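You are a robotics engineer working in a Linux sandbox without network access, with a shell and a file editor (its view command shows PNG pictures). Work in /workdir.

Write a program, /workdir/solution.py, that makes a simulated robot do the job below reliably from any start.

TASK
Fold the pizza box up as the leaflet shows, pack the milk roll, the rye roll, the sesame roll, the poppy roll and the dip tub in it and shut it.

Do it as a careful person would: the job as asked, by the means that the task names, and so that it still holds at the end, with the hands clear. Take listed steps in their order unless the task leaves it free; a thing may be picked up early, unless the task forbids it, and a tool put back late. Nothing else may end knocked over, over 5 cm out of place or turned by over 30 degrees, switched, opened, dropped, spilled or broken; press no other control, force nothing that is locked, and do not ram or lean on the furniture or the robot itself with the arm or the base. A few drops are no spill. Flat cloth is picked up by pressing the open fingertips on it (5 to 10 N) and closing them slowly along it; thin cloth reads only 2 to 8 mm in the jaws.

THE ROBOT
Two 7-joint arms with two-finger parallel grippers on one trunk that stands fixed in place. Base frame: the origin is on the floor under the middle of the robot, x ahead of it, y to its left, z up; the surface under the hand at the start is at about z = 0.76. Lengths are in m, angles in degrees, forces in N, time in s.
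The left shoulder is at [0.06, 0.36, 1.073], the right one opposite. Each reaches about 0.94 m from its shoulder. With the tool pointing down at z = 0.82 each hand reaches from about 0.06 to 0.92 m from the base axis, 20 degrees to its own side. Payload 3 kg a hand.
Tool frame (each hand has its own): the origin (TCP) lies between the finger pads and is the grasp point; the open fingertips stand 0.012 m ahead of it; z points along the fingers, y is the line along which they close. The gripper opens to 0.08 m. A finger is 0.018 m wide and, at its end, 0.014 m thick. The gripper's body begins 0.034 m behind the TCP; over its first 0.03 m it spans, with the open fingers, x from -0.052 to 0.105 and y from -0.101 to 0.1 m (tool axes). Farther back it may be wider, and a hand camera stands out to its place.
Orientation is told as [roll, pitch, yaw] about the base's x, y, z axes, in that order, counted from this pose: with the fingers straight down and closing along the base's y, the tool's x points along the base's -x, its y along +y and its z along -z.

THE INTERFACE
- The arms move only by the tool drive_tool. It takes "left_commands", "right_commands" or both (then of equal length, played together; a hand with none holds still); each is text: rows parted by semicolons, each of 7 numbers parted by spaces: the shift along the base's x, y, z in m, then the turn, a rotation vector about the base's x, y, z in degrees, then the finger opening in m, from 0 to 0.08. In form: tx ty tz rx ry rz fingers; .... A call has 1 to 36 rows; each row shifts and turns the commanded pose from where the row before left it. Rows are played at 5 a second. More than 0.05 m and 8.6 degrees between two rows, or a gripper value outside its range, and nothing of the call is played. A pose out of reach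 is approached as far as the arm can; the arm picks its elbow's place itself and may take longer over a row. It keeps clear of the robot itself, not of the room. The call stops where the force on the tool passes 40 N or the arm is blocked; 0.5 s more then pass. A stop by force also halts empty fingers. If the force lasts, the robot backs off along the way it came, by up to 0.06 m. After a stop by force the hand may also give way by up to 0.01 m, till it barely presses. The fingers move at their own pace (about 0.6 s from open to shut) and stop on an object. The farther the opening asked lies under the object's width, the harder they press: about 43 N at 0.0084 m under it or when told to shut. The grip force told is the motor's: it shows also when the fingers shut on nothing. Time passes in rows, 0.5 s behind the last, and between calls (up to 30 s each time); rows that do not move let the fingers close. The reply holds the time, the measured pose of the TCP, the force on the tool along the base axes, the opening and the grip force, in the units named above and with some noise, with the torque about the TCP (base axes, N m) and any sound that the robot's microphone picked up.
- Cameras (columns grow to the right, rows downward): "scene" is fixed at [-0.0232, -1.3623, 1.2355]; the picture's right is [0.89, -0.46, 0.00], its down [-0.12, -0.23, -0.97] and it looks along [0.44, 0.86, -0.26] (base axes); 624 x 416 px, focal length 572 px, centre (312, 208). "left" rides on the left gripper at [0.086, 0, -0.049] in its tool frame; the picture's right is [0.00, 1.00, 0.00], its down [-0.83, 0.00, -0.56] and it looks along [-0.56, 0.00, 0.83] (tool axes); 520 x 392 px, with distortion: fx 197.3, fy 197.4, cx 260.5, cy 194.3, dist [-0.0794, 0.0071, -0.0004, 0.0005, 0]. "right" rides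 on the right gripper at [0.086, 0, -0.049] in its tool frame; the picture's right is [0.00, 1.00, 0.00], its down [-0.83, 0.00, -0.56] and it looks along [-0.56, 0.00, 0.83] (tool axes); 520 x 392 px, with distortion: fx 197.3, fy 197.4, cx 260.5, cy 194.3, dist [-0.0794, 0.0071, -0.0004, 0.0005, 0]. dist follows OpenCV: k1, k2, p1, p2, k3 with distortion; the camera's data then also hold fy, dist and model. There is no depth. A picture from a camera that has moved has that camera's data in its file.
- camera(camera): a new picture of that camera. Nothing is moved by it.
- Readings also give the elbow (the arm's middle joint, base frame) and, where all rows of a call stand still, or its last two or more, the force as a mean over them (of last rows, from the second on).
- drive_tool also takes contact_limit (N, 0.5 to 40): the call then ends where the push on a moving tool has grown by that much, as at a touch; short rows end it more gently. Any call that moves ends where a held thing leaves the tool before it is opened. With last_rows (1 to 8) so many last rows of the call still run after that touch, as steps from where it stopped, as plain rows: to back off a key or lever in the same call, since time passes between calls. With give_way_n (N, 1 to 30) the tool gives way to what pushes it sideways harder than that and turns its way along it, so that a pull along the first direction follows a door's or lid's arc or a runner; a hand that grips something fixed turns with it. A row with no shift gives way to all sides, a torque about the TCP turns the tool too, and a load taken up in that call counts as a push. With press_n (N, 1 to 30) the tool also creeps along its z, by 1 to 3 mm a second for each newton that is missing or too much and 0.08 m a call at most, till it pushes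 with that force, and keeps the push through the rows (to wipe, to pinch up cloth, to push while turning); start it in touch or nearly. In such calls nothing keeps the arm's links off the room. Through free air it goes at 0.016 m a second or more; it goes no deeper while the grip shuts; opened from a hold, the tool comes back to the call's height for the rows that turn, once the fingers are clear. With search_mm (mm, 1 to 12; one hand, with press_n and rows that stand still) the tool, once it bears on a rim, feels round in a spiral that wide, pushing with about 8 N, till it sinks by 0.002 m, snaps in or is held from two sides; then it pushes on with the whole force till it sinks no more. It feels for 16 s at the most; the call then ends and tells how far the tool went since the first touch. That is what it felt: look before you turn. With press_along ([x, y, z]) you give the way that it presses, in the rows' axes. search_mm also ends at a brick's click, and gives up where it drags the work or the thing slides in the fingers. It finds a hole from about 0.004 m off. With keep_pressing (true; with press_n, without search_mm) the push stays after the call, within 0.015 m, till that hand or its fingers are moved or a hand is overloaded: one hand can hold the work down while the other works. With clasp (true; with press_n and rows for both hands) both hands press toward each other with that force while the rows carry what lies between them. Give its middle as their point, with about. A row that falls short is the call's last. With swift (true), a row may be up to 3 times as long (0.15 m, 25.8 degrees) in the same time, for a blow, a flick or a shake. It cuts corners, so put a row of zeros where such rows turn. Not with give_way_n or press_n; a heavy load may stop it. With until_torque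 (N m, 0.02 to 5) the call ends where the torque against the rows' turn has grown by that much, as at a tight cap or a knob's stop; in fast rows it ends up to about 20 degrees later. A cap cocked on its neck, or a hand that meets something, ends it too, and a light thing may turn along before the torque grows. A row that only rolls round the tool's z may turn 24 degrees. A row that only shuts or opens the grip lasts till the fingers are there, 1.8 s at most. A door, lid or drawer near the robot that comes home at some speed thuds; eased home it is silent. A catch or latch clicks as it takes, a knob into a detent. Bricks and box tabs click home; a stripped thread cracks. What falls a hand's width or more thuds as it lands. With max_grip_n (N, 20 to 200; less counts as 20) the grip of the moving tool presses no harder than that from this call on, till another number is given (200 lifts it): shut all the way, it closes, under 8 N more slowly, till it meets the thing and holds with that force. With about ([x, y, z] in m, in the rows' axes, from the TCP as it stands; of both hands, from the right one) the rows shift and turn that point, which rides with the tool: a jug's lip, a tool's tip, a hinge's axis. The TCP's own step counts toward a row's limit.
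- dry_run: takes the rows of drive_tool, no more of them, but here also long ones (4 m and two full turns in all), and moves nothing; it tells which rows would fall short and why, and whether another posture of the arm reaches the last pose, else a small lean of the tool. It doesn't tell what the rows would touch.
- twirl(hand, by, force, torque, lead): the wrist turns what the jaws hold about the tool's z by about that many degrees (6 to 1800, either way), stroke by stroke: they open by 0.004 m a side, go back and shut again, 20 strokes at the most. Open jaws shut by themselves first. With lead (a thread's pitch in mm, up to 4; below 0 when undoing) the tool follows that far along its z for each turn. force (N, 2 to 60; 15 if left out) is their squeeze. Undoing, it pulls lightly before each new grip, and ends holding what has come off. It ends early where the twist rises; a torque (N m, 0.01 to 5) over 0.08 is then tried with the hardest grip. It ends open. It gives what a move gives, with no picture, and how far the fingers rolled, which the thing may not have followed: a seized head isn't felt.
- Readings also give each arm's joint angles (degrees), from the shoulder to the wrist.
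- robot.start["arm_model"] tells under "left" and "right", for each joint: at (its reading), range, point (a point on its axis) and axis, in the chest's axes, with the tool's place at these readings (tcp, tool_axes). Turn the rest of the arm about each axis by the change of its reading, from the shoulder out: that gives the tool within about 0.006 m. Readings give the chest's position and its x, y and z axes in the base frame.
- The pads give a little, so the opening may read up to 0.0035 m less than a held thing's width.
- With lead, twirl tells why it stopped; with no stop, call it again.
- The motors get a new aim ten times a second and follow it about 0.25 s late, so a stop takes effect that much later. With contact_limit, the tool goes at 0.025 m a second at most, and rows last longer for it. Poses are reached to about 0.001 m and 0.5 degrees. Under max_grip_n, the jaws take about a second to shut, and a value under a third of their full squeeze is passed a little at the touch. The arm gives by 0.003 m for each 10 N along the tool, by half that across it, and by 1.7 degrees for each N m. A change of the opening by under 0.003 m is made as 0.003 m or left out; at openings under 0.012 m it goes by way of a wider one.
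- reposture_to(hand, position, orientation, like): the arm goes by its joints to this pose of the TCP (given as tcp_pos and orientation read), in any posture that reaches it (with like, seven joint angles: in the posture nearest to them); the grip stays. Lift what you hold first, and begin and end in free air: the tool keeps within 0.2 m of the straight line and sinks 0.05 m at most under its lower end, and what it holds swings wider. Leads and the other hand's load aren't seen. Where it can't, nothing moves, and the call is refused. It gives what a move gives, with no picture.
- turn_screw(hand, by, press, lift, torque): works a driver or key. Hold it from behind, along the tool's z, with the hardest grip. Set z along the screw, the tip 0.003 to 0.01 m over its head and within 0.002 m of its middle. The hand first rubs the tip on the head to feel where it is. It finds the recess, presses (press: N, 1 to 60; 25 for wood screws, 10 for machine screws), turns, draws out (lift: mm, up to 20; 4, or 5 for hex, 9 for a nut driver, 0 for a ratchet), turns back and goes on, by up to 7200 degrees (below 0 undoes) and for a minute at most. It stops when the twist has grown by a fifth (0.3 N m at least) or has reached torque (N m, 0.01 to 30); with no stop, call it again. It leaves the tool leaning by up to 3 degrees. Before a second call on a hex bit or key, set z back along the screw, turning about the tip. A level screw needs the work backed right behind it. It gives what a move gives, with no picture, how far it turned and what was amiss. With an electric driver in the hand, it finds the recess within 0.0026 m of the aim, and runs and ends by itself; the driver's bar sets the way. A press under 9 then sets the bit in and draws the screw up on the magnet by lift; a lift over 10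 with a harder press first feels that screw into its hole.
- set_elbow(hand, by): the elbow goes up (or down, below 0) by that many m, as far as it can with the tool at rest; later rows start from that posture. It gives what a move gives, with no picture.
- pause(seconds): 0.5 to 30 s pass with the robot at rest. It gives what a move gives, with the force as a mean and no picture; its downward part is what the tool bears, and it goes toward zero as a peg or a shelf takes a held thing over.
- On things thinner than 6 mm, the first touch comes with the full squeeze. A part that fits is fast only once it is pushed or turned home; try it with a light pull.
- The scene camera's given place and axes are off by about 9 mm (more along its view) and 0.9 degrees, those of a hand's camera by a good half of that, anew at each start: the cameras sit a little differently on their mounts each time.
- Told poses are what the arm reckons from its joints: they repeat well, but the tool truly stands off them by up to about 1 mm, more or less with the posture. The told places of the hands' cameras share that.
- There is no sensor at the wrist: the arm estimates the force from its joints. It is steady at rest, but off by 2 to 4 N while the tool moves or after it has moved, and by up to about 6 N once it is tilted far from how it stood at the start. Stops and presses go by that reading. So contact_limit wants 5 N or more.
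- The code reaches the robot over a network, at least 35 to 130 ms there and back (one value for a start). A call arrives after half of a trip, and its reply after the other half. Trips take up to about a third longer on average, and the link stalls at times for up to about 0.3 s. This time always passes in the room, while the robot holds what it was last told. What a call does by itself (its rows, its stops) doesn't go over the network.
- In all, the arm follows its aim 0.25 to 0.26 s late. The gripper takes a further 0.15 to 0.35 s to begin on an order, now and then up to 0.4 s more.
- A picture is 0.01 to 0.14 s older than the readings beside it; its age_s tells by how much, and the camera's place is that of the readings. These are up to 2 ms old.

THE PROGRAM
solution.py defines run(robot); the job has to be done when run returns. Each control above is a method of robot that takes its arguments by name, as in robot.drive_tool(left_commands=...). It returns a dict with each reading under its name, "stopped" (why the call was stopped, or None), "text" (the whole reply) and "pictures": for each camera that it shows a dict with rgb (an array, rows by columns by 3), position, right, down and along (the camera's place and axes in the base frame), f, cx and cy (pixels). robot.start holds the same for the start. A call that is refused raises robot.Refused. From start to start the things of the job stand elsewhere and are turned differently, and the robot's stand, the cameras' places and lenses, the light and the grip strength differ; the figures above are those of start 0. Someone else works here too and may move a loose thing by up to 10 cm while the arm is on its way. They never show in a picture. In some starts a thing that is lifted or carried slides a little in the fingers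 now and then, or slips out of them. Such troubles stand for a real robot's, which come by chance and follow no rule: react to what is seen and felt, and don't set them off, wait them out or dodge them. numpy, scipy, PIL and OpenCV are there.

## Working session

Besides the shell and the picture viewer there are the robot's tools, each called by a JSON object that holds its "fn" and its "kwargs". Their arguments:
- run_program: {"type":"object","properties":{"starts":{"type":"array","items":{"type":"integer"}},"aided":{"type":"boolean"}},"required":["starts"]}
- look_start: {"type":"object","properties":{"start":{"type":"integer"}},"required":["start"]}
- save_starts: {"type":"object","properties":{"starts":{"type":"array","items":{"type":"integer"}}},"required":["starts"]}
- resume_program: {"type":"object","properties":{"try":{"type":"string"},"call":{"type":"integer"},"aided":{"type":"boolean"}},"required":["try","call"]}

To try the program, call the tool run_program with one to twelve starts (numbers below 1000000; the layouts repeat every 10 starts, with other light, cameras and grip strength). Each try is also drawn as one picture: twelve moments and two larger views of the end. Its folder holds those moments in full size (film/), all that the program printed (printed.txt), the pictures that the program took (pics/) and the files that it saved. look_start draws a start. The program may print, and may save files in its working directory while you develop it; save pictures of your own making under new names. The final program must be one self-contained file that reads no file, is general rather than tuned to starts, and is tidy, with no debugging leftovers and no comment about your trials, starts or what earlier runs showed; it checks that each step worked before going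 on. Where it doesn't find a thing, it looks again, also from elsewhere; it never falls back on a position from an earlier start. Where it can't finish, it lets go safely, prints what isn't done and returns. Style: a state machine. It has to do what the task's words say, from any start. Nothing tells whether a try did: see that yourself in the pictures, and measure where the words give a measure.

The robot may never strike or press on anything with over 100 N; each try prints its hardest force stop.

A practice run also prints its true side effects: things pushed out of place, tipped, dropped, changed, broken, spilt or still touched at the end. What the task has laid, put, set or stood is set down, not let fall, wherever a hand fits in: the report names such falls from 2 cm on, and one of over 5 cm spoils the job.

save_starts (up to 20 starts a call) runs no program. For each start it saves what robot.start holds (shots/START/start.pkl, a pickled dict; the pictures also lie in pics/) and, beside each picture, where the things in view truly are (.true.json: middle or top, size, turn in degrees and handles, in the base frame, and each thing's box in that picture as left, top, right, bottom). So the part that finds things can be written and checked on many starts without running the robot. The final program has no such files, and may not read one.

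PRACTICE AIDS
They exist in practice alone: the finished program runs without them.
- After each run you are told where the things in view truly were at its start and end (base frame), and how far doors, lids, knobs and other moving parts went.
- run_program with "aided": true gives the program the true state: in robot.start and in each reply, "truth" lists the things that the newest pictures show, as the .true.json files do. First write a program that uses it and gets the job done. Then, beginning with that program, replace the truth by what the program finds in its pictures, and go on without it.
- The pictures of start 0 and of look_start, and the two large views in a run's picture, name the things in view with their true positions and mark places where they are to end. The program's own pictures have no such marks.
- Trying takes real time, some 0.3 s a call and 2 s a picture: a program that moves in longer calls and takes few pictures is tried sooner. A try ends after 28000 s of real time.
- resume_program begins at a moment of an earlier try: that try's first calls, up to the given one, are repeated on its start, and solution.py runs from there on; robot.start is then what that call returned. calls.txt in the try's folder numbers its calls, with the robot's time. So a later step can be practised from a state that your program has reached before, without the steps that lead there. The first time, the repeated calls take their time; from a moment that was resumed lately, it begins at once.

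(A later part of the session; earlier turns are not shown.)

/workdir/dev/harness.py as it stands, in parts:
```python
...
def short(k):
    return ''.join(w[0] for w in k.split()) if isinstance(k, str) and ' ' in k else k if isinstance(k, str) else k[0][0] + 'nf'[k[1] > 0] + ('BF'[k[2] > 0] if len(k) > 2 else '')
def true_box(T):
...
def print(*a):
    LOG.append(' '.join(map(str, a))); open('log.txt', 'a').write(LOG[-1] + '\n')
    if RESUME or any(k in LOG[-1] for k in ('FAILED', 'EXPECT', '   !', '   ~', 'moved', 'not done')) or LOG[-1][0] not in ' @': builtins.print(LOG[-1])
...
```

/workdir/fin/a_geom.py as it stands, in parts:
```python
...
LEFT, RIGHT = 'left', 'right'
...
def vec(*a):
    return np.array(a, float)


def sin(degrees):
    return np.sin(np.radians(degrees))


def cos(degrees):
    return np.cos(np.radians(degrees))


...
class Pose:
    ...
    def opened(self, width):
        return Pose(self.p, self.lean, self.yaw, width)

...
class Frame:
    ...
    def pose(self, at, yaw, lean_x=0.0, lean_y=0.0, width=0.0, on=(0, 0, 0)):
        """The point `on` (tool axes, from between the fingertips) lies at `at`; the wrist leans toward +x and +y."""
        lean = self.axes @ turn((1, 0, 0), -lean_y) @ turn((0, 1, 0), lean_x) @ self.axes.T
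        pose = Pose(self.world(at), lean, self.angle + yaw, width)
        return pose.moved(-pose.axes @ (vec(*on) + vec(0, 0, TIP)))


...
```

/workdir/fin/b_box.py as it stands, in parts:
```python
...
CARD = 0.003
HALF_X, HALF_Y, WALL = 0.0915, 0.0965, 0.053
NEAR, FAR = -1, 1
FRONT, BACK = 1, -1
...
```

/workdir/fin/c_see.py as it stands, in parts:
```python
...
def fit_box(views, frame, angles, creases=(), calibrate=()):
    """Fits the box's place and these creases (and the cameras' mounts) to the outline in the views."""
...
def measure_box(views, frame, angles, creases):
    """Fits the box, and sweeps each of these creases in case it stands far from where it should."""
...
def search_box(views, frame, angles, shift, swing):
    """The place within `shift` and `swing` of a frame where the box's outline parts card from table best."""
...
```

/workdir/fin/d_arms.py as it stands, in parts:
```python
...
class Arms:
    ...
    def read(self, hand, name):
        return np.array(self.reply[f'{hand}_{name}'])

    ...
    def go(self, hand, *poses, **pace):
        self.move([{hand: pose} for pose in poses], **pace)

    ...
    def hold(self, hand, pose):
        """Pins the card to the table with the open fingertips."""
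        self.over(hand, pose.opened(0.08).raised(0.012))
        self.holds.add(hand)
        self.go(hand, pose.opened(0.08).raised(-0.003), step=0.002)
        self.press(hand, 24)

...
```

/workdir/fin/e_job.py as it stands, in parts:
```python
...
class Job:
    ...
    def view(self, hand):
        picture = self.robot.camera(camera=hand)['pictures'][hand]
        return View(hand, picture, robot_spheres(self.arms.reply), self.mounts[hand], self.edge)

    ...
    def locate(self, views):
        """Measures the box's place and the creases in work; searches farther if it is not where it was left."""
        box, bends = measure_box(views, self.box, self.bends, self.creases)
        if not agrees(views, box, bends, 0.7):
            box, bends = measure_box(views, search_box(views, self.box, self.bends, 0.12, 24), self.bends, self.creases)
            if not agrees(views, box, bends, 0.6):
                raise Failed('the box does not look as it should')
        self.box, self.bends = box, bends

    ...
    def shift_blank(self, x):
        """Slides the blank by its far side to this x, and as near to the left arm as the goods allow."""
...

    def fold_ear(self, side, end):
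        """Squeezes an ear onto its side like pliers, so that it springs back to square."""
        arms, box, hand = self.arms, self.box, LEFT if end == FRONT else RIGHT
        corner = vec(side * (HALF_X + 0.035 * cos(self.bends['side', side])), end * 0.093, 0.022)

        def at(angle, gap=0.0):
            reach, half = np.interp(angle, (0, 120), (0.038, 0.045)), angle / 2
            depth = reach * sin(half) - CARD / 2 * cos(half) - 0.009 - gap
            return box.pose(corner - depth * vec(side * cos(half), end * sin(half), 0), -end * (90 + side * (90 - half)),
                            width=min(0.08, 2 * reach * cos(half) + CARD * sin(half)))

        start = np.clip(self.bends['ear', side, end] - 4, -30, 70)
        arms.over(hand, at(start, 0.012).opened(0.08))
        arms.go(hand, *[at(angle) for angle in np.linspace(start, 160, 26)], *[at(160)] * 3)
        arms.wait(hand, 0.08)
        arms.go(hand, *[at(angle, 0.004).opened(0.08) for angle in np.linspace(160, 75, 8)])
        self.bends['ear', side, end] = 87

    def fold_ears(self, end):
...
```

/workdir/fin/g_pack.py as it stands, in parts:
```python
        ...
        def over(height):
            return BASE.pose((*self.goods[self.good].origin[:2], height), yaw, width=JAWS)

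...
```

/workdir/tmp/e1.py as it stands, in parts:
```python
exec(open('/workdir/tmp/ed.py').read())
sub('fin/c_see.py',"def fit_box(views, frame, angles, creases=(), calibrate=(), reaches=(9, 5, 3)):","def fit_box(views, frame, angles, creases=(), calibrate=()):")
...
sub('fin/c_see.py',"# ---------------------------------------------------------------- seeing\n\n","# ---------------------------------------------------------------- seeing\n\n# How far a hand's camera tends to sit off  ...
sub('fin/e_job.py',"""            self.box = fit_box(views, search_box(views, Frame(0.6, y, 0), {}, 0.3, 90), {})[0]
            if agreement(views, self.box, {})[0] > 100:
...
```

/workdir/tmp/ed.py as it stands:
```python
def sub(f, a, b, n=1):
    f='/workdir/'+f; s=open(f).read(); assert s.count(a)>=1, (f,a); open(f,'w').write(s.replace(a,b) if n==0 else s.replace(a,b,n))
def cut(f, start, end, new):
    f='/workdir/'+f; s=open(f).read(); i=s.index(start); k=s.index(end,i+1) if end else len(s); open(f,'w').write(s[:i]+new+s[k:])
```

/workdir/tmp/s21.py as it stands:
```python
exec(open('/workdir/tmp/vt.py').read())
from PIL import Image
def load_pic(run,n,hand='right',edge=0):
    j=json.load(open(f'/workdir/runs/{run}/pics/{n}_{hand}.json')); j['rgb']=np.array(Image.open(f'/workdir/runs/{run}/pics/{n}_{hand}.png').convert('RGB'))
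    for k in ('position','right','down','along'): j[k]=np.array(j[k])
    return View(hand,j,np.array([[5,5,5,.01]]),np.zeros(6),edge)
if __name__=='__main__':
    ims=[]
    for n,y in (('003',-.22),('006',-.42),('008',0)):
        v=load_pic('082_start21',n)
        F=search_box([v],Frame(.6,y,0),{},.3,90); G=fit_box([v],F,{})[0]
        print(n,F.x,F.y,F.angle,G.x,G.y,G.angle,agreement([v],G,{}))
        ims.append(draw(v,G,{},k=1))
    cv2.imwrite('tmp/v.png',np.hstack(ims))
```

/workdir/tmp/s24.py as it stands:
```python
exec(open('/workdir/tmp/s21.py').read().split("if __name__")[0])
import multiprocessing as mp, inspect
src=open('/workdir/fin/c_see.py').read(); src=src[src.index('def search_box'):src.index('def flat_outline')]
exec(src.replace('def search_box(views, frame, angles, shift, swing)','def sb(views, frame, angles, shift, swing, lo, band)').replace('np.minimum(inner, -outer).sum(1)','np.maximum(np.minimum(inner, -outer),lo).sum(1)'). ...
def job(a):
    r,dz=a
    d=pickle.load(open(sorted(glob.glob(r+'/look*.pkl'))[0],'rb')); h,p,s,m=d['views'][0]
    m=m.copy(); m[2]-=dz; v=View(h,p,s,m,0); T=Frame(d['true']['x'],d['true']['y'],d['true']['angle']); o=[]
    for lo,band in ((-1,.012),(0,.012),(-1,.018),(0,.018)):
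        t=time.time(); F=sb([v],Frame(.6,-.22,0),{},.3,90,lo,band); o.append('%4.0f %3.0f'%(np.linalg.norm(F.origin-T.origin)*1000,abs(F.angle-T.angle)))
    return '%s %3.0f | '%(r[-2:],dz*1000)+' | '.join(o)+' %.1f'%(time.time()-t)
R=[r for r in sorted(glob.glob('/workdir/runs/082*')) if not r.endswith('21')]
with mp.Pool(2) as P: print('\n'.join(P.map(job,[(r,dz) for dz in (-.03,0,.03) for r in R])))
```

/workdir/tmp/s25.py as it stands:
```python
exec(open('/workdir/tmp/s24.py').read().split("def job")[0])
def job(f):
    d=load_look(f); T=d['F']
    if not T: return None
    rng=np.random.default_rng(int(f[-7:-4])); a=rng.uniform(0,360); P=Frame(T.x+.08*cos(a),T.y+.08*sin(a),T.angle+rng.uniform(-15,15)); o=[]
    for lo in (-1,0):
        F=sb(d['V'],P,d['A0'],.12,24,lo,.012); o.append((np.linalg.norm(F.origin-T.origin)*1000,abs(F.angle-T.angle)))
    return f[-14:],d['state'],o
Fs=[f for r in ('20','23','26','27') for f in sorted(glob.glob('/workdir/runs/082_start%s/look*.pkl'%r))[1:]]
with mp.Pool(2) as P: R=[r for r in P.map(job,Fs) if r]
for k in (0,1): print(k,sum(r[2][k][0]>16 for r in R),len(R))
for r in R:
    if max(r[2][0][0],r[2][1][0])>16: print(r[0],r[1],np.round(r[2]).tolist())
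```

```bash
cd /workdir; sed -i 's/for lo in (-1,0):/for lo in (-1,-0.3):/' tmp/s25.py; sed -i "s/'np.minimum(inner, -outer).sum(1)'/'np.minimum(inner, -outer).clip(0).sum(1)'/; s/((-1,.012),(0,.012),(-1,.018),(0,.018))/((-.5,.012),(-.3,.012),(0,.012))/" tmp/s24.py; OMP_NUM_THREADS=1 python tmp/s25.py;  OMP_NUM_THREADS=1 python tmp/s24.py
```

```text
0 2 76
1 4 76
20/look092.pkl far_side [[34.0, 9.0], [34.0, 9.0]]
20/look408.pkl raise_lid [[19.0, 3.0], [19.0, 3.0]]
23/look174.pkl front_wall [[11.0, 2.0], [18.0, 2.0]]
23/look404.pkl raise_lid [[4.0, 1.0], [18.0, 1.0]]
20 -30 |   16   0 |   16   0 |   16   0 1.2
22 -30 |   19   1 |   19   1 |   27   1 1.2
23 -30 |   16   1 |   16   1 |   16   1 1.1
24 -30 |    8   2 |    8   2 |    8   2 1.1
25 -30 |  393   2 |   10   2 |   10   2 1.1
26 -30 |    9   0 |    9   0 |   15   0 1.1
27 -30 |   16   1 |   16   1 |   16   1 1.1
28 -30 |   15   1 |   15   1 |   15   1 1.1
29 -30 |  402  13 |  402  13 |   13   1 1.1
20   0 |    4   0 |    4   0 |    4   0 1.1
22   0 |    3   1 |    3   1 |    3   1 1.0
23   0 |    6   1 |    6   1 |    6   1 1.1
24   0 |    4   2 |    4   2 |    4   2 1.0
25   0 |    4   2 |    4   2 |    4   2 1.1
26   0 |    3   0 |    3   0 |    3   0 0.9
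27   0 |    3   1 |    3   1 |    3   1 0.9
28   0 |    2   1 |    2   1 |    2   1 1.1
29   0 |    4   1 |    4   1 |    4   1 1.1
20  30 |   26   0 |   26   0 |   26   0 1.1
22  30 |   24   1 |   24   1 |   24   1 1.1
23  30 |   11   1 |   11   1 |   11   1 1.0
24  30 |   12   2 |   12   2 |   12   2 0.9
25  30 |   21   2 |   23   2 |   23   2 1.0
26  30 |   15   0 |   15   0 |   15   0 1.0
27  30 |   18   1 |   18   1 |   18   1 0.9
28  30 |   12   1 |   12   1 |   27   1 1.1
29  30 |   15   1 |   15   1 |   15   1 1.1
```

```bash
cd /workdir; python - <<'E'
exec(open('/workdir/tmp/ed.py').read())
sub('fin/e_job.py',"""            box, bends = measure_box(views, search_box(views, self.box, self.bends, 0.12, 24), self.bends, self.creases)
""","""            found = fit_box(views, search_box(views, self.box, self.bends, 0.12, 24), self.bends)[0]
            box, bends = measure_box(views, found, self.bends, self.creases)
""")
E
cat mk.py; python mk.py RESUME=082_start28@91 STOP=front_ears VERBOSE=0
```

```text
"""mk.py [final] [RESUME=run@call] [STOP=state] [CHEAT=1] [SAVE=1] [VERBOSE=0] [RETRY=1]"""
import sys, glob, base64, subprocess
src = ''.join(open(f).read() for f in sorted(glob.glob('/workdir/fin/*.py')))
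if 'final' not in sys.argv:
    o = dict(RESUME='', STOP='', CHEAT='0', SAVE='1', VERBOSE='1', RETRY='0', TRACE='0', EXP=''); o.update(a.split('=') for a in sys.argv[1:]); call = 0; blob = ''
    if o['RESUME']:
        run, call = o['RESUME'].split('@'); call = int(call)
        f = glob.glob('/workdir/runs/%s*/**/state%03d.pkl' % (run, call), recursive=True)[0]; blob = base64.b64encode(open(f, 'rb').read()).decode(); print('resume', f)
    src += '\n\nRESUME = %r\nCALL0 = %d\nSTOP = %r\n' % (blob, call, o['STOP']) + ''.join('%s = %s\n' % (k, o[k]) for k in ('CHEAT', 'SAVE', 'VERBOSE', 'RETRY', 'TRACE')) + open('/workdir/dev/harness.py').read()
if 'final' not in sys.argv and o['EXP']: src += open('/workdir/tmp/%s.py' % o['EXP']).read()
open('/workdir/solution.py', 'w').write(src)
subprocess.run([sys.executable, '-c', 'import solution'], cwd='/workdir')
resume /workdir/runs/082_start28/state091.pkl
```

{"fn": "resume_program", "kwargs": {"try": "082_start28", "call": 91, "aided": true}}

```text
start 28: the program ran to its end; ended at 231 s after 32 calls; force stops 0; side effects: roll box is still touched; roll box front is still touched; roll box roll is still touched; picture: runs/084_start28/film.png
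truly, at the start (base frame, m): pizza box middle [0.614, -0.148, 0.761], turned -175.0 degrees; milk roll middle [0.479, 0.215, 0.782], turned -83.0 degrees; pizza box inside top [0.614, -0.15, 0.763], turned -175.0 degrees; rye roll middle [0.49, 0.132, 0.781], turned -58.0 degrees; sesame roll middle [0.564, 0.226, 0.781], turned -33.0 degrees; poppy roll middle [0.575, 0.143, 0.781], turned -8.0 degrees; dip tub middle [0.668, 0.147, 0.773], turned -91.0 degrees; pizza box back wall middle [0.624, -0.271, 0.761], turned to -0.0 degrees (shut 90.0, open 0.0); pizza box right back ear middle [0.506, -0.28, 0.761], turned to 0.0 degrees (shut 90.0, open 0.0); pizza box right side middle [0.496, -0.158, 0.761], turned to 0.0 degrees (shut 90.0, open 0.0); pizza box leaflet middle [0.83, 0.26, 0.893], turned -75.0 degrees; pizza box left back ear middle [0.741, -0.261, 0.761], turned to 0.0 degrees (shut 90.0, open 0.0); pizza box left side middle [0.731, -0.139, 0.761], turned to 0.0 degrees (shut 90.0, open 0.0); bread board middle [0.527, 0.179, 0.764], turned -83.0 degrees; pizza box lid middle [0.633, -0.389, 0.761], turned to 0.0 degrees (shut 90.0, open 0.0); pizza box front wall middle [0.603, -0.025, 0.761], turned to -0.0 degrees (shut 90.0, open 0.0)
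truly, at the end (base frame, m): pizza box middle [0.531, -0.152, 0.761], turned -180.0 degrees; milk roll middle [0.479, 0.215, 0.782], turned -83.0 degrees; pizza box inside top [0.531, -0.154, 0.763], turned -180.0 degrees; rye roll middle [0.49, 0.132, 0.781], turned -58.0 degrees; sesame roll middle [0.564, 0.226, 0.781], turned -33.0 degrees; poppy roll middle [0.575, 0.143, 0.781], turned -8.0 degrees; dip tub middle [0.668, 0.147, 0.773], turned -91.0 degrees; pizza box front wall middle [0.531, -0.029, 0.761], turned to -0.0 degrees (shut 90.0, open 0.0); pizza box wall top middle [0.531, 0.001, 0.761], turned to 0.2 degrees (shut 90.0, open 0.0); pizza box inner wall middle [0.531, 0.031, 0.762], turned to 0.0 degrees (shut 90.0, open 0.0); pizza box right front ear middle [0.424, -0.033, 0.787], turned to -26.4 degrees (shut 90.0, open 0.0); pizza box left front ear middle [0.639, -0.033, 0.787], turned to -31.4 degrees (shut 90.0, open 0.0); pizza box right side middle [0.438, -0.152, 0.788], turned to 85.8 degrees (shut 90.0, open 0.0); pizza box left side middle [0.624, -0.152, 0.788], turned to 86.5 degrees (shut 90.0, open 0.0); pizza box right back ear middle [0.467, -0.248, 0.79], turned to 84.9 degrees (shut 90.0, open 0.0); pizza box left back ear middle [0.595, -0.247, 0.79], turned to 85.7 degrees (shut 90.0, open 0.0)
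truly, parts that move: pizza box back wall turns from 90 (shut) to 0 (open) degrees: -0 at the start, -0.1 to 9.2 on the way, 0.6 at the end; pizza box right back ear turns from 90 (shut) to 0 (open) degrees: 0 at the start, -60.4 to 160.9 on the way, 84.9 at the end; pizza box right side turns from 90 (shut) to 0 (open) degrees: 0 at the start, 0 to 155.5 on the way, 85.8 at the end; pizza box left back ear turns from 90 (shut) to 0 (open) degrees: 0 at the start, -55.5 to 161.7 on the way, 85.7 at the end; pizza box left side turns from 90 (shut) to 0 (open) degrees: 0 at the start, -0.1 to 156.7 on the way, 86.5 at the end; pizza box lid turns from 90 (shut) to 0 (open) degrees: 0 at the start, -1.7 to 0.1 on the way, -0.6 at the end; pizza box front wall turns from 90 (shut) to 0 (open) degrees: -0 at the start, -0.3 to 0.4 on the way, -0 at the end; pizza box right lid wing turns from 90 (shut) to 0 (open) degrees: 0 at the start, 0 to 0 on the way, 0 at the end
@91 back_ears
   look 102 (0.530 -0.150 0.0) err 0.8 0.7 0.2 338/366 | sn 87/? sf 90/?
   look 123 (0.531 -0.152 0.0) err 0.7 0.8 0.0 141/158 | sn 83/86 sf 86/86 efB 86/86 enB 86/85
@123 front_ears
```

```bash
cd /workdir; ls runs | tail -40 | tr '\n' ' '; cat runs/07[1-4]_start4/log.txt | grep -A6 back_ears | head -60
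```

```text
065_start6 066_start6 067_start6 068_start6 069_start0 069_start3 069_start7 070_start9 071_start1 071_start2 071_start4 071_start5 072_start4 073_start4 074_start4 075_start10 075_start12 075_start14 075_start16 075_start19 075_start3 075_start7 075_start8 076_start14 077_start6 078_start6 079_start6 080_start6 081_start6 082_start20 082_start21 082_start22 082_start23 082_start24 082_start25 082_start26 082_start27 082_start28 082_start29 084_start28 @97 back_ears
   look 108 (0.530 -0.283 0.0) err 0.7 -0.2 0.1 327/358 | sn 89/? sf 90/?
   look 122 (0.564 -0.269 12.8) err 2.3 0.2 -0.3 173/197 | sn 89/90 sf 87/86 efB 87/? enB 87/4
@122 front_ears
   look 133 (0.449 -0.283 0.0) err 0.8 -0.3 -0.1 218/229 | sn 89/? sf 91/?
   look 147 (0.450 -0.282 0.0) err 0.6 -0.5 0.2 64/68 | sn 89/? sf 85/? efF 87/86 enF 87/85
@147 square_sides
--
@97 back_ears
   peek 101 l 6/18 w 0.0795 0.0799 [-2. -0.] 0.3  [-0. -1.  1.] [-0.  0. -1.]
   peek 104 l 12/18 w 0.0795 0.0799 [-2. -0.] 0.4 sn 90 sf 90 [-0. -2.  0.] [ 0.  0. -1.]
   peek 107 l 18/18 w 0.0795 0.0799 [-2. -0.] 0.4 sn 90 sf 90 [-1. -1.  1.] [ 0.  0. -1.]
   look 116 (0.530 -0.284 0.2) err 0.5 -0.1 0.1 330/358 | sn 89/? sf 90/?
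   peek 119 l 6/16 w 0.0795 0.0795 [-1.  0.] -0.1  [-1. -0.  1.] [ 1.  1. -1.]
   peek 122 l 12/16 w 0.0795 0.0795 [-0.  0.] -0.2 sn 90 sf 90 [-0.  1.  0.] [ 1.  1. -0.]
--
@97 back_ears
   look 108 (0.530 -0.284 0.2) err 0.6 0.1 0.1 333/361 | sn 89/? sf 90/?
   feel 18.6 18.5/0.1 18.5/0.6 18.5/0.5 18.5/0.2 = 0.35
back_ears: an ear has slipped past the fingers
   look 130 (0.528 -0.286 -0.9) err 0.6 -0.2 0.2 316/337 | sn 89/? sf 86/? efB 32/94 enB -34/-30
@130 back_ears
   feel 18.6 18.9/0.6 18.9/0.2 18.9/0.2 18.9/0.0 = 0.10
back_ears: an ear has slipped past the fingers
   look 152 (0.529 -0.287 -0.9) err 0.6 0.2 0.0 313/335 | sn 89/? sf 87/? efB 33/96 enB -35/-30
@152 back_ears
   feel 18.6 18.1/0.6 18.1/0.4 18.1/1.3 18.1/0.3 = 0.80
back_ears: an ear has slipped past the fingers
   look 174 (0.529 -0.288 -1.1) err 0.7 0.3 0.1 312/335 | sn 89/? sf 87/? efB 34/96 enB -35/-30
@174 back_ears
   feel 18.6 18.9/1.3 18.9/0.5 18.9/0.1 18.9/0.1 = 0.10
back_ears: an ear has slipped past the fingers
Not done: folding the box, packing the milk roll, packing the rye roll, packing the sesame roll, packing the poppy roll, packing the dip tub, shutting the box
@97 back_ears
   look 108 (0.530 -0.284 0.0) err 0.6 0.0 0.0 330/361 | sn 89/? sf 90/?
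   look 125 (0.533 -0.285 0.2) err 0.9 0.2 0.1 148/156 | sn 82/84 sf 85/85 efB 86/88 enB 83/87
@125 front_ears
   look 136 (0.450 -0.284 0.2) err 1.1 -0.3 0.0 219/231 | sn 82/? sf 91/?
   look 150 (0.451 -0.284 0.0) err 0.2 -0.5 0.4 64/68 | sn 82/? sf 84/? efF 89/87 enF 89/87
@150 square_sides
```

```bash
cd /workdir; grep -A3 "back_ears" runs/075*/log.txt runs/076*/log.txt runs/082*/log.txt | grep -E "efB|@.*back_ears" | cut -c6-150
```

```text
075_start10/log.txt:@90 back_ears
075_start10/log.txt-   look 117 (0.531 -0.246 -0.8) err -0.1 0.9 -0.1 153/158 | sn 83/85 sf 85/85 efB 86/87 enB 83/87
075_start12/log.txt:@96 back_ears
075_start12/log.txt-   look 127 (0.562 -0.161 9.7) err 0.9 -0.7 -0.2 377/420 | sn 90/? sf 87/? efB 80/? enB -1/4
075_start12/log.txt:@127 back_ears
075_start12/log.txt-   look 137 (0.563 -0.182 0.0) err 0.6 -0.6 -0.1 396/417 | sn 90/? sf 90/? efB 89/86 enB 2/4
075_start12/log.txt-   look 150 (0.566 -0.184 0.8) err 0.8 -2.5 -0.4 181/184 | sn 86/86 sf 89/89 efB 86/86 enB 83/86
075_start14/log.txt:@97 back_ears
075_start14/log.txt-   look 124 (0.531 -0.287 0.0) err 1.0 1.6 0.1 155/158 | sn 84/86 sf 85/85 efB 86/86 enB 83/87
075_start16/log.txt:@101 back_ears
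075_start16/log.txt-   look 128 (0.533 -0.153 0.7) err 1.0 1.5 -0.3 169/177 | sn 84/85 sf 86/87 efB 83/86 enB 86/86
075_start19/log.txt:@96 back_ears
075_start19/log.txt-   look 122 (0.576 -0.159 -0.7) err 0.5 1.3 -0.2 98/103 | sn 88/85 sf 85/85 efB 86/86 enB 89/86
075_start3/log.txt:@93 back_ears
075_start3/log.txt-   look 120 (0.532 -0.210 -0.0) err 0.9 0.6 -0.1 151/158 | sn 85/86 sf 86/86 efB 92/87 enB 80/85
075_start7/log.txt:@96 back_ears
075_start7/log.txt-   look 123 (0.532 -0.151 -0.0) err -0.1 0.5 -0.2 152/155 | sn 84/85 sf 85/85 efB 86/87 enB 83/87
075_start8/log.txt:@87 back_ears
075_start8/log.txt-   look 114 (0.530 -0.150 -0.9) err 0.4 0.2 -0.0 151/155 | sn 84/85 sf 86/86 efB 95/91 enB 89/88
082_start20/log.txt:@92 back_ears
082_start20/log.txt-   look 125 (0.533 -0.233 -0.2) err 1.0 -0.4 -0.1 142/142 | sn 84/85 sf 86/86 efB 83/86 enB 86/86
082_start22/log.txt:@96 back_ears
082_start22/log.txt-   look 128 (0.530 -0.189 0.2) err 1.5 0.3 0.2 180/184 | sn 85/86 sf 86/87 efB 89/87 enB 89/87
082_start23/log.txt:@96 back_ears
082_start23/log.txt-   look 127 (0.533 -0.215 -0.0) err 0.6 1.3 0.1 152/155 | sn 83/84 sf 86/86 efB 86/88 enB 83/86
082_start24/log.txt:@96 back_ears
082_start24/log.txt-   look 128 (0.531 -0.277 -0.8) err -0.5 -0.6 0.2 152/157 | sn 86/86 sf 85/86 efB 86/86 enB 86/86
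082_start25/log.txt:@93 back_ears
082_start25/log.txt-   look 127 (0.583 -0.183 0.8) err -0.7 1.9 -0.4 98/102 | sn 88/84 sf 87/86 efB 92/86 enB 92/87
082_start26/log.txt:@99 back_ears
082_start26/log.txt-   look 131 (0.530 -0.153 -0.2) err -1.2 1.5 0.1 182/185 | sn 84/85 sf 86/86 efB 89/85 enB 83/88
082_start27/log.txt:@94 back_ears
082_start27/log.txt-   look 126 (0.533 -0.152 -0.2) err 1.2 0.4 -0.0 146/146 | sn 84/86 sf 86/86 efB 92/88 enB 89/86
082_start28/log.txt:@91 back_ears
082_start28/log.txt-   look 124 (0.560 -0.138 11.1) err 1.9 0.1 -0.0 156/191 | sn 88/90 sf 86/85 efB 47/? enB 2/4
082_start28/log.txt-   look 133 (0.559 -0.138 11.2) err 1.5 -0.0 0.1 339/368 | sn 90/? sf 86/? efB 92/87 enB -1/4
082_start28/log.txt:@133 back_ears
082_start28/log.txt-   look 143 (0.561 -0.150 -0.2) err 0.7 0.8 -0.0 391/407 | sn 90/? sf 90/? efB 86/87 enB 2/4
082_start28/log.txt-   look 160 (0.563 -0.152 0.2) err 0.8 0.2 0.1 168/184 | sn 85/86 sf 89/89 efB 86/87 enB 83/86
082_start29/log.txt:@98 back_ears
082_start29/log.txt-   look 131 (0.574 -0.154 -0.2) err -0.4 0.0 -0.3 98/102 | sn 88/86 sf 85/85 efB 83/86 enB 83/86
```

```bash
cd /workdir; cat > tmp/x11.py <<'E'

def exp(job):
    job.shift_blank(max(job.box.x, 0.53))
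    arms, box, hand, end = job.arms, job.box, RIGHT, BACK
    arms.hold(LEFT, job.box.pose((-0.005, 0.1, CARD), 0))
    job.fold_ear(FAR, BACK)
    def probe(side, lift, lean):
        corner = vec(side * (HALF_X + 0.035 * cos(job.bends['side', side])), end * 0.093, 0.0)
        def at(angle, gap=0.0):
            reach, half = np.interp(angle, (0, 120), (0.038, 0.045)), angle / 2
            depth = reach * sin(half) - CARD / 2 * cos(half) - 0.009 - gap
            z = 0.022 + lift * np.interp(angle, (-5, 22), (-0.5, 0.5))
            return box.pose(corner + vec(0, 0, z) - depth * vec(side * cos(half), end * sin(half), 0), -end * (90 + side * (90 - half)), width=min(0.08, 2 * reach * cos(half) + CARD * sin(half)))
        arms.over(hand, at(-30, 0.012).opened(0.08))
        arms.go(hand, *[at(a) for a in np.linspace(-30, 23, 8)])
        f = arms.read(hand, 'contact_force')
        job.view(RIGHT); job.robot.camera(camera='scene'); F, b = true_box(job.robot.T)
        print('   probe', side, lift, np.round(f), {short(k): round(v, 1) for k, v in b.items() if k in (('ear', side, BACK), ('side', side), 'back wall', 'lid', ('wing', side))})
        # outward again
        arms.go(hand, at(-30, 0.012).opened(0.08))
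        arms.over(hand, box.pose((side * 0.06, -0.135, 0.022), 90))
        arms.go(hand, box.pose((side * 0.095, -0.135, 0.022), 90), step=0.01)
        arms.go(hand, box.pose((side * 0.09, -0.135, 0.022), 90), step=0.01)
    for lift in (0, 0.01, 0, 0.01, 0, 0.01, 0, 0.01):
        probe(NEAR, lift, 0)
E
python mk.py RESUME=075_start12@96 VERBOSE=0 EXP=x11
```

```text
resume /workdir/runs/075_start12/state096.pkl
```

{"fn": "resume_program", "kwargs": {"try": "075_start12", "call": 96, "aided": true}}

```text
start 12: the program crashed; ended at 280 s after 53 calls; force stops 1, the hardest at 40 N; side effects: roll box is still touched; roll box front is still touched; roll box roll is still touched; picture: runs/085_start12/film.png
truly, at the start (base frame, m): pizza box middle [0.549, -0.22, 0.761], turned -157.0 degrees; milk roll middle [0.437, 0.172, 0.782], turned -90.0 degrees; pizza box inside top [0.55, -0.222, 0.763], turned -157.0 degrees; rye roll middle [0.437, 0.088, 0.781], turned -65.0 degrees; sesame roll middle [0.523, 0.172, 0.781], turned -40.0 degrees; poppy roll middle [0.523, 0.088, 0.781], turned -15.0 degrees; dip tub middle [0.621, 0.085, 0.773], turned -82.0 degrees; pizza box leaflet middle [0.78, 0.21, 0.893], turned -75.0 degrees; bread board middle [0.48, 0.13, 0.764], turned -90.0 degrees; pizza box back wall middle [0.598, -0.333, 0.761], turned to -0.0 degrees (shut 90.0, open 0.0); pizza box left back ear middle [0.706, -0.286, 0.761], turned to 0.0 degrees (shut 90.0, open 0.0); pizza box left side middle [0.658, -0.174, 0.761], turned to 0.0 degrees (shut 90.0, open 0.0); pizza box lid middle [0.644, -0.442, 0.761], turned to 0.0 degrees (shut 90.0, open 0.0); pizza box left lid wing middle [0.745, -0.403, 0.761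], turned to 0.0 degrees (shut 90.0, open 0.0); pizza box right back ear middle [0.489, -0.379, 0.761], turned to 0.0 degrees (shut 90.0, open 0.0); pizza box left front ear middle [0.609, -0.061, 0.761], turned to -0.0 degrees (shut 90.0, open 0.0)
truly, at the end (base frame, m): pizza box middle [0.531, -0.181, 0.762], turned 179.0 degrees; milk roll middle [0.437, 0.172, 0.782], turned -90.0 degrees; pizza box inside top [0.531, -0.183, 0.763], turned 179.0 degrees; rye roll middle [0.437, 0.088, 0.781], turned -65.0 degrees; sesame roll middle [0.523, 0.172, 0.781], turned -40.0 degrees; poppy roll middle [0.523, 0.088, 0.781], turned -15.0 degrees; dip tub middle [0.621, 0.085, 0.773], turned -82.0 degrees; pizza box front wall middle [0.532, -0.058, 0.761], turned to -0.0 degrees (shut 90.0, open 0.0); pizza box right back ear middle [0.432, -0.303, 0.787], turned to -3.6 degrees (shut 90.0, open 0.0); pizza box wall top middle [0.532, -0.028, 0.762], turned to 0.4 degrees (shut 90.0, open 0.0); pizza box inner wall middle [0.533, 0.001, 0.762], turned to 0.0 degrees (shut 90.0, open 0.0); pizza box right side middle [0.435, -0.18, 0.788], turned to 80.5 degrees (shut 90.0, open 0.0); pizza box right front ear middle [0.423, -0.061, 0.786], turned to -25.9 degrees (shut 90.0, open 0.0); pizza box left front ear middle [0.641, -0.064, 0.787], turned to -30.8 degrees (shut 90.0, open 0.0); pizza box back wall middle [0.53, -0.304, 0.762], turned to 1.2 degrees (shut 90.0, open 0.0); pizza box left side middle [0.625, -0.182, 0.788], turned to 85.2 degrees (shut 90.0, open 0.0)
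truly, parts that move: pizza box back wall turns from 90 (shut) to 0 (open) degrees: -0 at the start, -1.8 to 9.4 on the way, 1.2 at the end; pizza box left back ear turns from 90 (shut) to 0 (open) degrees: 0 at the start, -55.1 to 162.4 on the way, 86.7 at the end; pizza box left side turns from 90 (shut) to 0 (open) degrees: 0 at the start, -0.1 to 156.4 on the way, 85.2 at the end; pizza box lid turns from 90 (shut) to 0 (open) degrees: 0 at the start, -2 to 0 on the way, -1.3 at the end; pizza box left lid wing turns from 90 (shut) to 0 (open) degrees: 0 at the start, -0.1 to 1.3 on the way, 1.2 at the end; pizza box right back ear turns from 90 (shut) to 0 (open) degrees: 0 at the start, -59.8 to 22.2 on the way, -3.6 at the end; pizza box left front ear turns from 90 (shut) to 0 (open) degrees: -0 at the start, -63.5 to 0.2 on the way, -30.8 at the end; pizza box right side turns from 90 (shut) to 0 (open) degrees: 0 at the start, 0 to 155.2 on the way, 80.5 at the end
   look 107 (0.531 -0.178 0.0) err 0.1 -0.2 -0.1 435/471 | sn 90/? sf 90/?
   probe -1 0 [-7. -1.  2.] {'enB': 11.0, 'sn': 106.2, 'bw': -1.8}
   probe -1 0.01 [-2.  1. -2.] {'enB': 21.5, 'sn': 91.2, 'bw': 0.7}
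   probe -1 0 [-1. -1. -0.] {'enB': 22.2, 'sn': 89.9, 'bw': 0.9}
   probe -1 0.01 [-1.  0. -2.] {'enB': 21.8, 'sn': 89.7, 'bw': 1.1}
   ! 149 exp stopped in row 20 (right hand): the force on the tool passed its limit at 40 N (the readin
Traceback (most recent call last):
  File "solution.py", line 1650, in run
    if 'exp' in globals(): job.state = 'exp'; return exp(job)
                                                     ~~~^^^^^
  File "solution.py", line 1676, in exp
    probe(NEAR, lift, 0)
    ~~~~~^^^^^^^^^^^^^^^
  File "solution.py", line 1665, in probe
    arms.over(hand, at(-30, 0.012).opened(0.08))
    ~~~~~~~~~^^^^^^^^^^^^^^^^^^^^^^^^^^^^^^^^^^^
  File "solution.py", line 674, in over
    self.go(hand, self.above(hand, height), pose.raised(max(0.0, TABLE_Z + height - pose.p[2])), pose)
    ~~~~~~~^^^^^^^^^^^^^^^^^^^^^^^^^^^^^^^^^^^^^^^^^^^^^^^^^^^^^^^^^^^^^^^^^^^^^^^^^^^^^^^^^^^^^^^^^^^
  File "solution.py", line 657, in go
    self.move([{hand: pose} for pose in poses], **pace)
    ~~~~~~~~~^^^^^^^^^^^^^^^^^^^^^^^^^^^^^^^^^^^^^^^^^^
  File "solution.py", line 631, in move
    played = self.play(hands, path[first:first + 36])
  File "solution.py", line 653, in play
    raise Stopped(stop.split(';')[0]) if self.reply['stopped'] else OutOfReach(stop)
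<run_path>.Stopped: stopped in row 20 (right hand): the force on the tool passed its limit at 40 N (the readings are from after the stop)
```

```bash
cd /workdir; python - <<'E'
exec(open('/workdir/tmp/ed.py').read())
cut('fin/e_job.py',"    def fold_ear(self","        start = np.clip(self.bends['ear'",'''    def fold_ear(self, side, end):
        """Squeezes an ear onto its side like pliers, so that it springs back to square.

        The fingers begin low and rise, which lifts the ear over the edge of the flat panel beside it."""
        arms, box, hand = self.arms, self.box, LEFT if end == FRONT else RIGHT
        corner = vec(side * (HALF_X + 0.035 * cos(self.bends['side', side])), end * 0.093, 0)

        def at(angle, gap=0.0):
            reach, half = np.interp(angle, (0, 120), (0.038, 0.045)), angle / 2
            depth, height = reach * sin(half) - CARD / 2 * cos(half) - 0.009 - gap, np.interp(angle, (-8, 24), (0.013, 0.023))
            return box.pose(corner - vec(side * depth * cos(half), end * depth * sin(half), -height),
                            -end * (90 + side * (90 - half)), width=min(0.08, 2 * reach * cos(half) + CARD * sin(half)))

''')
E
cat > tmp/x12.py <<'E'

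def exp(job):
    job.shift_blank(max(job.box.x, 0.53))
    job.arms.hold(LEFT, job.box.pose((-0.005, 0.1, CARD), 0))
    job.fold_ears(BACK)
E
python mk.py RESUME=075_start12@96 VERBOSE=0 EXP=x12
```

```text
resume /workdir/runs/075_start12/state096.pkl
```

{"fn": "resume_program", "kwargs": {"try": "075_start12", "call": 96, "aided": true}}

```text
start 12: the program ran to its end; ended at 234 s after 28 calls; force stops 0; side effects: roll box is still touched; roll box front is still touched; roll box roll is still touched; picture: runs/086_start12/film.png
truly, at the start (base frame, m): pizza box middle [0.549, -0.22, 0.761], turned -157.0 degrees; milk roll middle [0.437, 0.172, 0.782], turned -90.0 degrees; pizza box inside top [0.55, -0.222, 0.763], turned -157.0 degrees; rye roll middle [0.437, 0.088, 0.781], turned -65.0 degrees; sesame roll middle [0.523, 0.172, 0.781], turned -40.0 degrees; poppy roll middle [0.523, 0.088, 0.781], turned -15.0 degrees; dip tub middle [0.621, 0.085, 0.773], turned -82.0 degrees; pizza box leaflet middle [0.78, 0.21, 0.893], turned -75.0 degrees; bread board middle [0.48, 0.13, 0.764], turned -90.0 degrees; pizza box back wall middle [0.598, -0.333, 0.761], turned to -0.0 degrees (shut 90.0, open 0.0); pizza box left back ear middle [0.706, -0.286, 0.761], turned to 0.0 degrees (shut 90.0, open 0.0); pizza box left side middle [0.658, -0.174, 0.761], turned to 0.0 degrees (shut 90.0, open 0.0); pizza box lid middle [0.644, -0.442, 0.761], turned to 0.0 degrees (shut 90.0, open 0.0); pizza box left lid wing middle [0.745, -0.403, 0.761], turned to 0.0 degrees (shut 90.0, open 0.0); pizza box right back ear middle [0.489, -0.379, 0.761], turned to 0.0 degrees (shut 90.0, open 0.0); pizza box left front ear middle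 [0.609, -0.061, 0.761], turned to -0.0 degrees (shut 90.0, open 0.0)
truly, at the end (base frame, m): pizza box middle [0.533, -0.181, 0.761], turned -180.0 degrees; milk roll middle [0.437, 0.172, 0.782], turned -90.0 degrees; pizza box inside top [0.533, -0.183, 0.763], turned -180.0 degrees; rye roll middle [0.437, 0.088, 0.781], turned -65.0 degrees; sesame roll middle [0.523, 0.172, 0.781], turned -40.0 degrees; poppy roll middle [0.523, 0.088, 0.781], turned -15.0 degrees; dip tub middle [0.621, 0.085, 0.773], turned -82.0 degrees; pizza box front wall middle [0.532, -0.058, 0.761], turned to -0.1 degrees (shut 90.0, open 0.0); pizza box wall top middle [0.532, -0.028, 0.761], turned to 0.5 degrees (shut 90.0, open 0.0); pizza box inner wall middle [0.532, 0.001, 0.762], turned to 0.0 degrees (shut 90.0, open 0.0); pizza box right front ear middle [0.426, -0.062, 0.787], turned to -26.3 degrees (shut 90.0, open 0.0); pizza box left front ear middle [0.641, -0.062, 0.787], turned to -30.8 degrees (shut 90.0, open 0.0); pizza box right side middle [0.439, -0.182, 0.788], turned to 85.6 degrees (shut 90.0, open 0.0); pizza box left side middle [0.626, -0.181, 0.788], turned to 85.7 degrees (shut 90.0, open 0.0); pizza box right back ear middle [0.469, -0.277, 0.79], turned to 86.1 degrees (shut 90.0, open 0.0); pizza box left back ear middle [0.598, -0.276, 0.79], turned to 85.5 degrees (shut 90.0, open 0.0)
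truly, parts that move: pizza box back wall turns from 90 (shut) to 0 (open) degrees: -0 at the start, -0 to 1.6 on the way, 1 at the end; pizza box left back ear turns from 90 (shut) to 0 (open) degrees: 0 at the start, -27.6 to 162 on the way, 85.5 at the end; pizza box left side turns from 90 (shut) to 0 (open) degrees: 0 at the start, 0 to 90.1 on the way, 85.7 at the end; pizza box lid turns from 90 (shut) to 0 (open) degrees: 0 at the start, -1.8 to 0 on the way, -1.8 at the end; pizza box left lid wing turns from 90 (shut) to 0 (open) degrees: 0 at the start, 0 to 1.3 on the way, 1.2 at the end; pizza box right back ear turns from 90 (shut) to 0 (open) degrees: 0 at the start, -29.8 to 162.5 on the way, 86.1 at the end; pizza box left front ear turns from 90 (shut) to 0 (open) degrees: -0 at the start, -30.9 to -0 on the way, -30.8 at the end; pizza box front wall turns from 90 (shut) to 0 (open) degrees: -0 at the start, -0.1 to 0.2 on the way, -0.1 at the end
   look 107 (0.530 -0.179 0.0) err 0.7 -0.2 -0.2 429/470 | sn 90/? sf 91/?
   look 124 (0.533 -0.181 0.1) err 0.8 -1.9 0.1 179/183 | sn 85/86 sf 86/86 efB 86/86 enB 83/86
```

{"fn": "resume_program", "kwargs": {"try": "075_start12", "call": 96, "aided": true}}

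```text
start 12: the program ran to its end; ended at 234 s after 27 calls; force stops 0; side effects: roll box is still touched; roll box front is still touched; roll box roll is still touched; picture: runs/087_start12/film.png
truly, at the start (base frame, m): pizza box middle [0.549, -0.22, 0.761], turned -157.0 degrees; milk roll middle [0.437, 0.172, 0.782], turned -90.0 degrees; pizza box inside top [0.55, -0.222, 0.763], turned -157.0 degrees; rye roll middle [0.437, 0.088, 0.781], turned -65.0 degrees; sesame roll middle [0.523, 0.172, 0.781], turned -40.0 degrees; poppy roll middle [0.523, 0.088, 0.781], turned -15.0 degrees; dip tub middle [0.621, 0.085, 0.773], turned -82.0 degrees; pizza box leaflet middle [0.78, 0.21, 0.893], turned -75.0 degrees; bread board middle [0.48, 0.13, 0.764], turned -90.0 degrees; pizza box back wall middle [0.598, -0.333, 0.761], turned to -0.0 degrees (shut 90.0, open 0.0); pizza box left back ear middle [0.706, -0.286, 0.761], turned to 0.0 degrees (shut 90.0, open 0.0); pizza box left side middle [0.658, -0.174, 0.761], turned to 0.0 degrees (shut 90.0, open 0.0); pizza box lid middle [0.644, -0.442, 0.761], turned to 0.0 degrees (shut 90.0, open 0.0); pizza box left lid wing middle [0.745, -0.403, 0.761], turned to 0.0 degrees (shut 90.0, open 0.0); pizza box right back ear middle [0.489, -0.379, 0.761], turned to 0.0 degrees (shut 90.0, open 0.0); pizza box left front ear middle [0.609, -0.061, 0.761], turned to -0.0 degrees (shut 90.0, open 0.0)
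truly, at the end (base frame, m): pizza box middle [0.534, -0.182, 0.761], turned -180.0 degrees; milk roll middle [0.437, 0.172, 0.782], turned -90.0 degrees; pizza box inside top [0.534, -0.183, 0.763], turned -180.0 degrees; rye roll middle [0.437, 0.088, 0.781], turned -65.0 degrees; sesame roll middle [0.523, 0.172, 0.781], turned -40.0 degrees; poppy roll middle [0.523, 0.088, 0.781], turned -15.0 degrees; dip tub middle [0.621, 0.085, 0.773], turned -82.0 degrees; pizza box front wall middle [0.533, -0.058, 0.761], turned to -0.1 degrees (shut 90.0, open 0.0); pizza box wall top middle [0.533, -0.028, 0.761], turned to 0.7 degrees (shut 90.0, open 0.0); pizza box inner wall middle [0.533, 0.001, 0.762], turned to 0.1 degrees (shut 90.0, open 0.0); pizza box right front ear middle [0.427, -0.062, 0.787], turned to -26.3 degrees (shut 90.0, open 0.0); pizza box left front ear middle [0.642, -0.063, 0.787], turned to -30.8 degrees (shut 90.0, open 0.0); pizza box right side middle [0.44, -0.182, 0.788], turned to 84.6 degrees (shut 90.0, open 0.0); pizza box left side middle [0.628, -0.182, 0.788], turned to 85.0 degrees (shut 90.0, open 0.0); pizza box right back ear middle [0.469, -0.277, 0.791], turned to 86.1 degrees (shut 90.0, open 0.0); pizza box left back ear middle [0.598, -0.276, 0.79], turned to 88.3 degrees (shut 90.0, open 0.0)
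truly, parts that move: pizza box back wall turns from 90 (shut) to 0 (open) degrees: -0 at the start, -0 to 1.8 on the way, 0.9 at the end; pizza box left back ear turns from 90 (shut) to 0 (open) degrees: 0 at the start, -27.6 to 162.8 on the way, 88.3 at the end; pizza box left side turns from 90 (shut) to 0 (open) degrees: 0 at the start, 0 to 90 on the way, 85 at the end; pizza box lid turns from 90 (shut) to 0 (open) degrees: 0 at the start, -2 to 0 on the way, -2 at the end; pizza box left lid wing turns from 90 (shut) to 0 (open) degrees: 0 at the start, 0 to 1.3 on the way, 1.2 at the end; pizza box right back ear turns from 90 (shut) to 0 (open) degrees: 0 at the start, -29.8 to 162.5 on the way, 86.1 at the end; pizza box left front ear turns from 90 (shut) to 0 (open) degrees: -0 at the start, -30.9 to -0 on the way, -30.8 at the end; pizza box front wall turns from 90 (shut) to 0 (open) degrees: -0 at the start, -0.1 to 0.1 on the way, -0.1 at the end
   look 107 (0.531 -0.178 0.0) err 0.2 -0.4 -0.3 429/470 | sn 89/? sf 91/?
   look 123 (0.534 -0.182 0.0) err 0.4 -2.2 0.0 177/181 | sn 84/85 sf 85/85 efB 89/88 enB 89/86
```

```bash
cd /workdir; python mk.py RESUME=071_start4@97 VERBOSE=0 EXP=x12
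```

```text
resume /workdir/runs/071_start4/state097.pkl
```

{"fn": "resume_program", "kwargs": {"try": "071_start4", "call": 97, "aided": true}}

```text
start 4: the program ran to its end; ended at 242 s after 29 calls; force stops 0; side effects: roll box is still touched; roll box front is still touched; roll box roll is still touched; picture: runs/088_start4/film.png
truly, at the start (base frame, m): pizza box middle [0.563, -0.32, 0.761], turned -164.0 degrees; milk roll middle [0.487, 0.072, 0.782], turned -90.0 degrees; pizza box inside top [0.564, -0.322, 0.763], turned -164.0 degrees; rye roll middle [0.487, -0.012, 0.781], turned -65.0 degrees; sesame roll middle [0.573, 0.072, 0.781], turned -40.0 degrees; poppy roll middle [0.573, -0.012, 0.781], turned -15.0 degrees; dip tub middle [0.666, -0.011, 0.773], turned -77.0 degrees; pizza box leaflet middle [0.83, 0.11, 0.893], turned -75.0 degrees; pizza box right side middle [0.449, -0.352, 0.761], turned to 0.0 degrees (shut 90.0, open 0.0); bread board middle [0.53, 0.03, 0.764], turned -90.0 degrees; pizza box right front ear middle [0.417, -0.234, 0.761], turned to -0.0 degrees (shut 90.0, open 0.0); pizza box right back ear middle [0.483, -0.47, 0.761], turned to 0.0 degrees (shut 90.0, open 0.0); pizza box front wall middle [0.53, -0.201, 0.761], turned to -0.0 degrees (shut 90.0, open 0.0); pizza box back wall middle [0.596, -0.439, 0.761], turned to -0.0 degrees (shut 90.0, open 0.0); pizza box wall top middle [0.522, -0.172, 0.761], turned to -0.0 degrees (shut 90.0, open 0.0); pizza box inner wall middle [0.514, -0.144, 0.761], turned to 0.0 degrees (shut 90.0, open 0.0)
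truly, at the end (base frame, m): pizza box middle [0.532, -0.287, 0.761], turned 180.0 degrees; milk roll middle [0.487, 0.072, 0.782], turned -90.0 degrees; pizza box inside top [0.532, -0.289, 0.763], turned 180.0 degrees; rye roll middle [0.487, -0.012, 0.781], turned -65.0 degrees; sesame roll middle [0.573, 0.072, 0.781], turned -40.0 degrees; poppy roll middle [0.573, -0.012, 0.781], turned -15.0 degrees; dip tub middle [0.666, -0.011, 0.773], turned -77.0 degrees; pizza box front wall middle [0.532, -0.164, 0.761], turned to -0.1 degrees (shut 90.0, open 0.0); pizza box wall top middle [0.532, -0.134, 0.761], turned to 0.3 degrees (shut 90.0, open 0.0); pizza box inner wall middle [0.532, -0.105, 0.762], turned to 0.0 degrees (shut 90.0, open 0.0); pizza box right front ear middle [0.425, -0.168, 0.787], turned to -26.6 degrees (shut 90.0, open 0.0); pizza box left front ear middle [0.641, -0.169, 0.787], turned to -32.3 degrees (shut 90.0, open 0.0); pizza box right side middle [0.438, -0.287, 0.788], turned to 86.0 degrees (shut 90.0, open 0.0); pizza box left side middle [0.625, -0.287, 0.788], turned to 85.3 degrees (shut 90.0, open 0.0); pizza box right back ear middle [0.467, -0.381, 0.79], turned to 88.6 degrees (shut 90.0, open 0.0); pizza box left back ear middle [0.596, -0.382, 0.79], turned to 86.0 degrees (shut 90.0, open 0.0)
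truly, parts that move: pizza box right side turns from 90 (shut) to 0 (open) degrees: 0 at the start, 0 to 89.7 on the way, 86 at the end; pizza box right front ear turns from 90 (shut) to 0 (open) degrees: -0 at the start, -26.6 to -0 on the way, -26.6 at the end; pizza box right back ear turns from 90 (shut) to 0 (open) degrees: 0 at the start, -30.3 to 162.7 on the way, 88.6 at the end; pizza box front wall turns from 90 (shut) to 0 (open) degrees: -0 at the start, -0.1 to 0.1 on the way, -0.1 at the end; pizza box back wall turns from 90 (shut) to 0 (open) degrees: -0 at the start, -0 to 1.6 on the way, 0.8 at the end; pizza box wall top turns from 90 (shut) to 0 (open) degrees: -0 at the start, -0 to 0.4 on the way, 0.3 at the end; pizza box inner wall turns from 90 (shut) to 0 (open) degrees: 0 at the start, 0 to 0 on the way, 0 at the end; pizza box left front ear turns from 90 (shut) to 0 (open) degrees: -32.4 at the start, -32.4 to -32.3 on the way, -32.3 at the end
   look 108 (0.530 -0.284 0.0) err 0.5 -0.1 0.2 329/358 | sn 89/? sf 90/?
   look 126 (0.532 -0.287 -0.0) err 0.8 0.5 -0.1 148/156 | sn 84/86 sf 85/85 efB 83/86 enB 83/89
```

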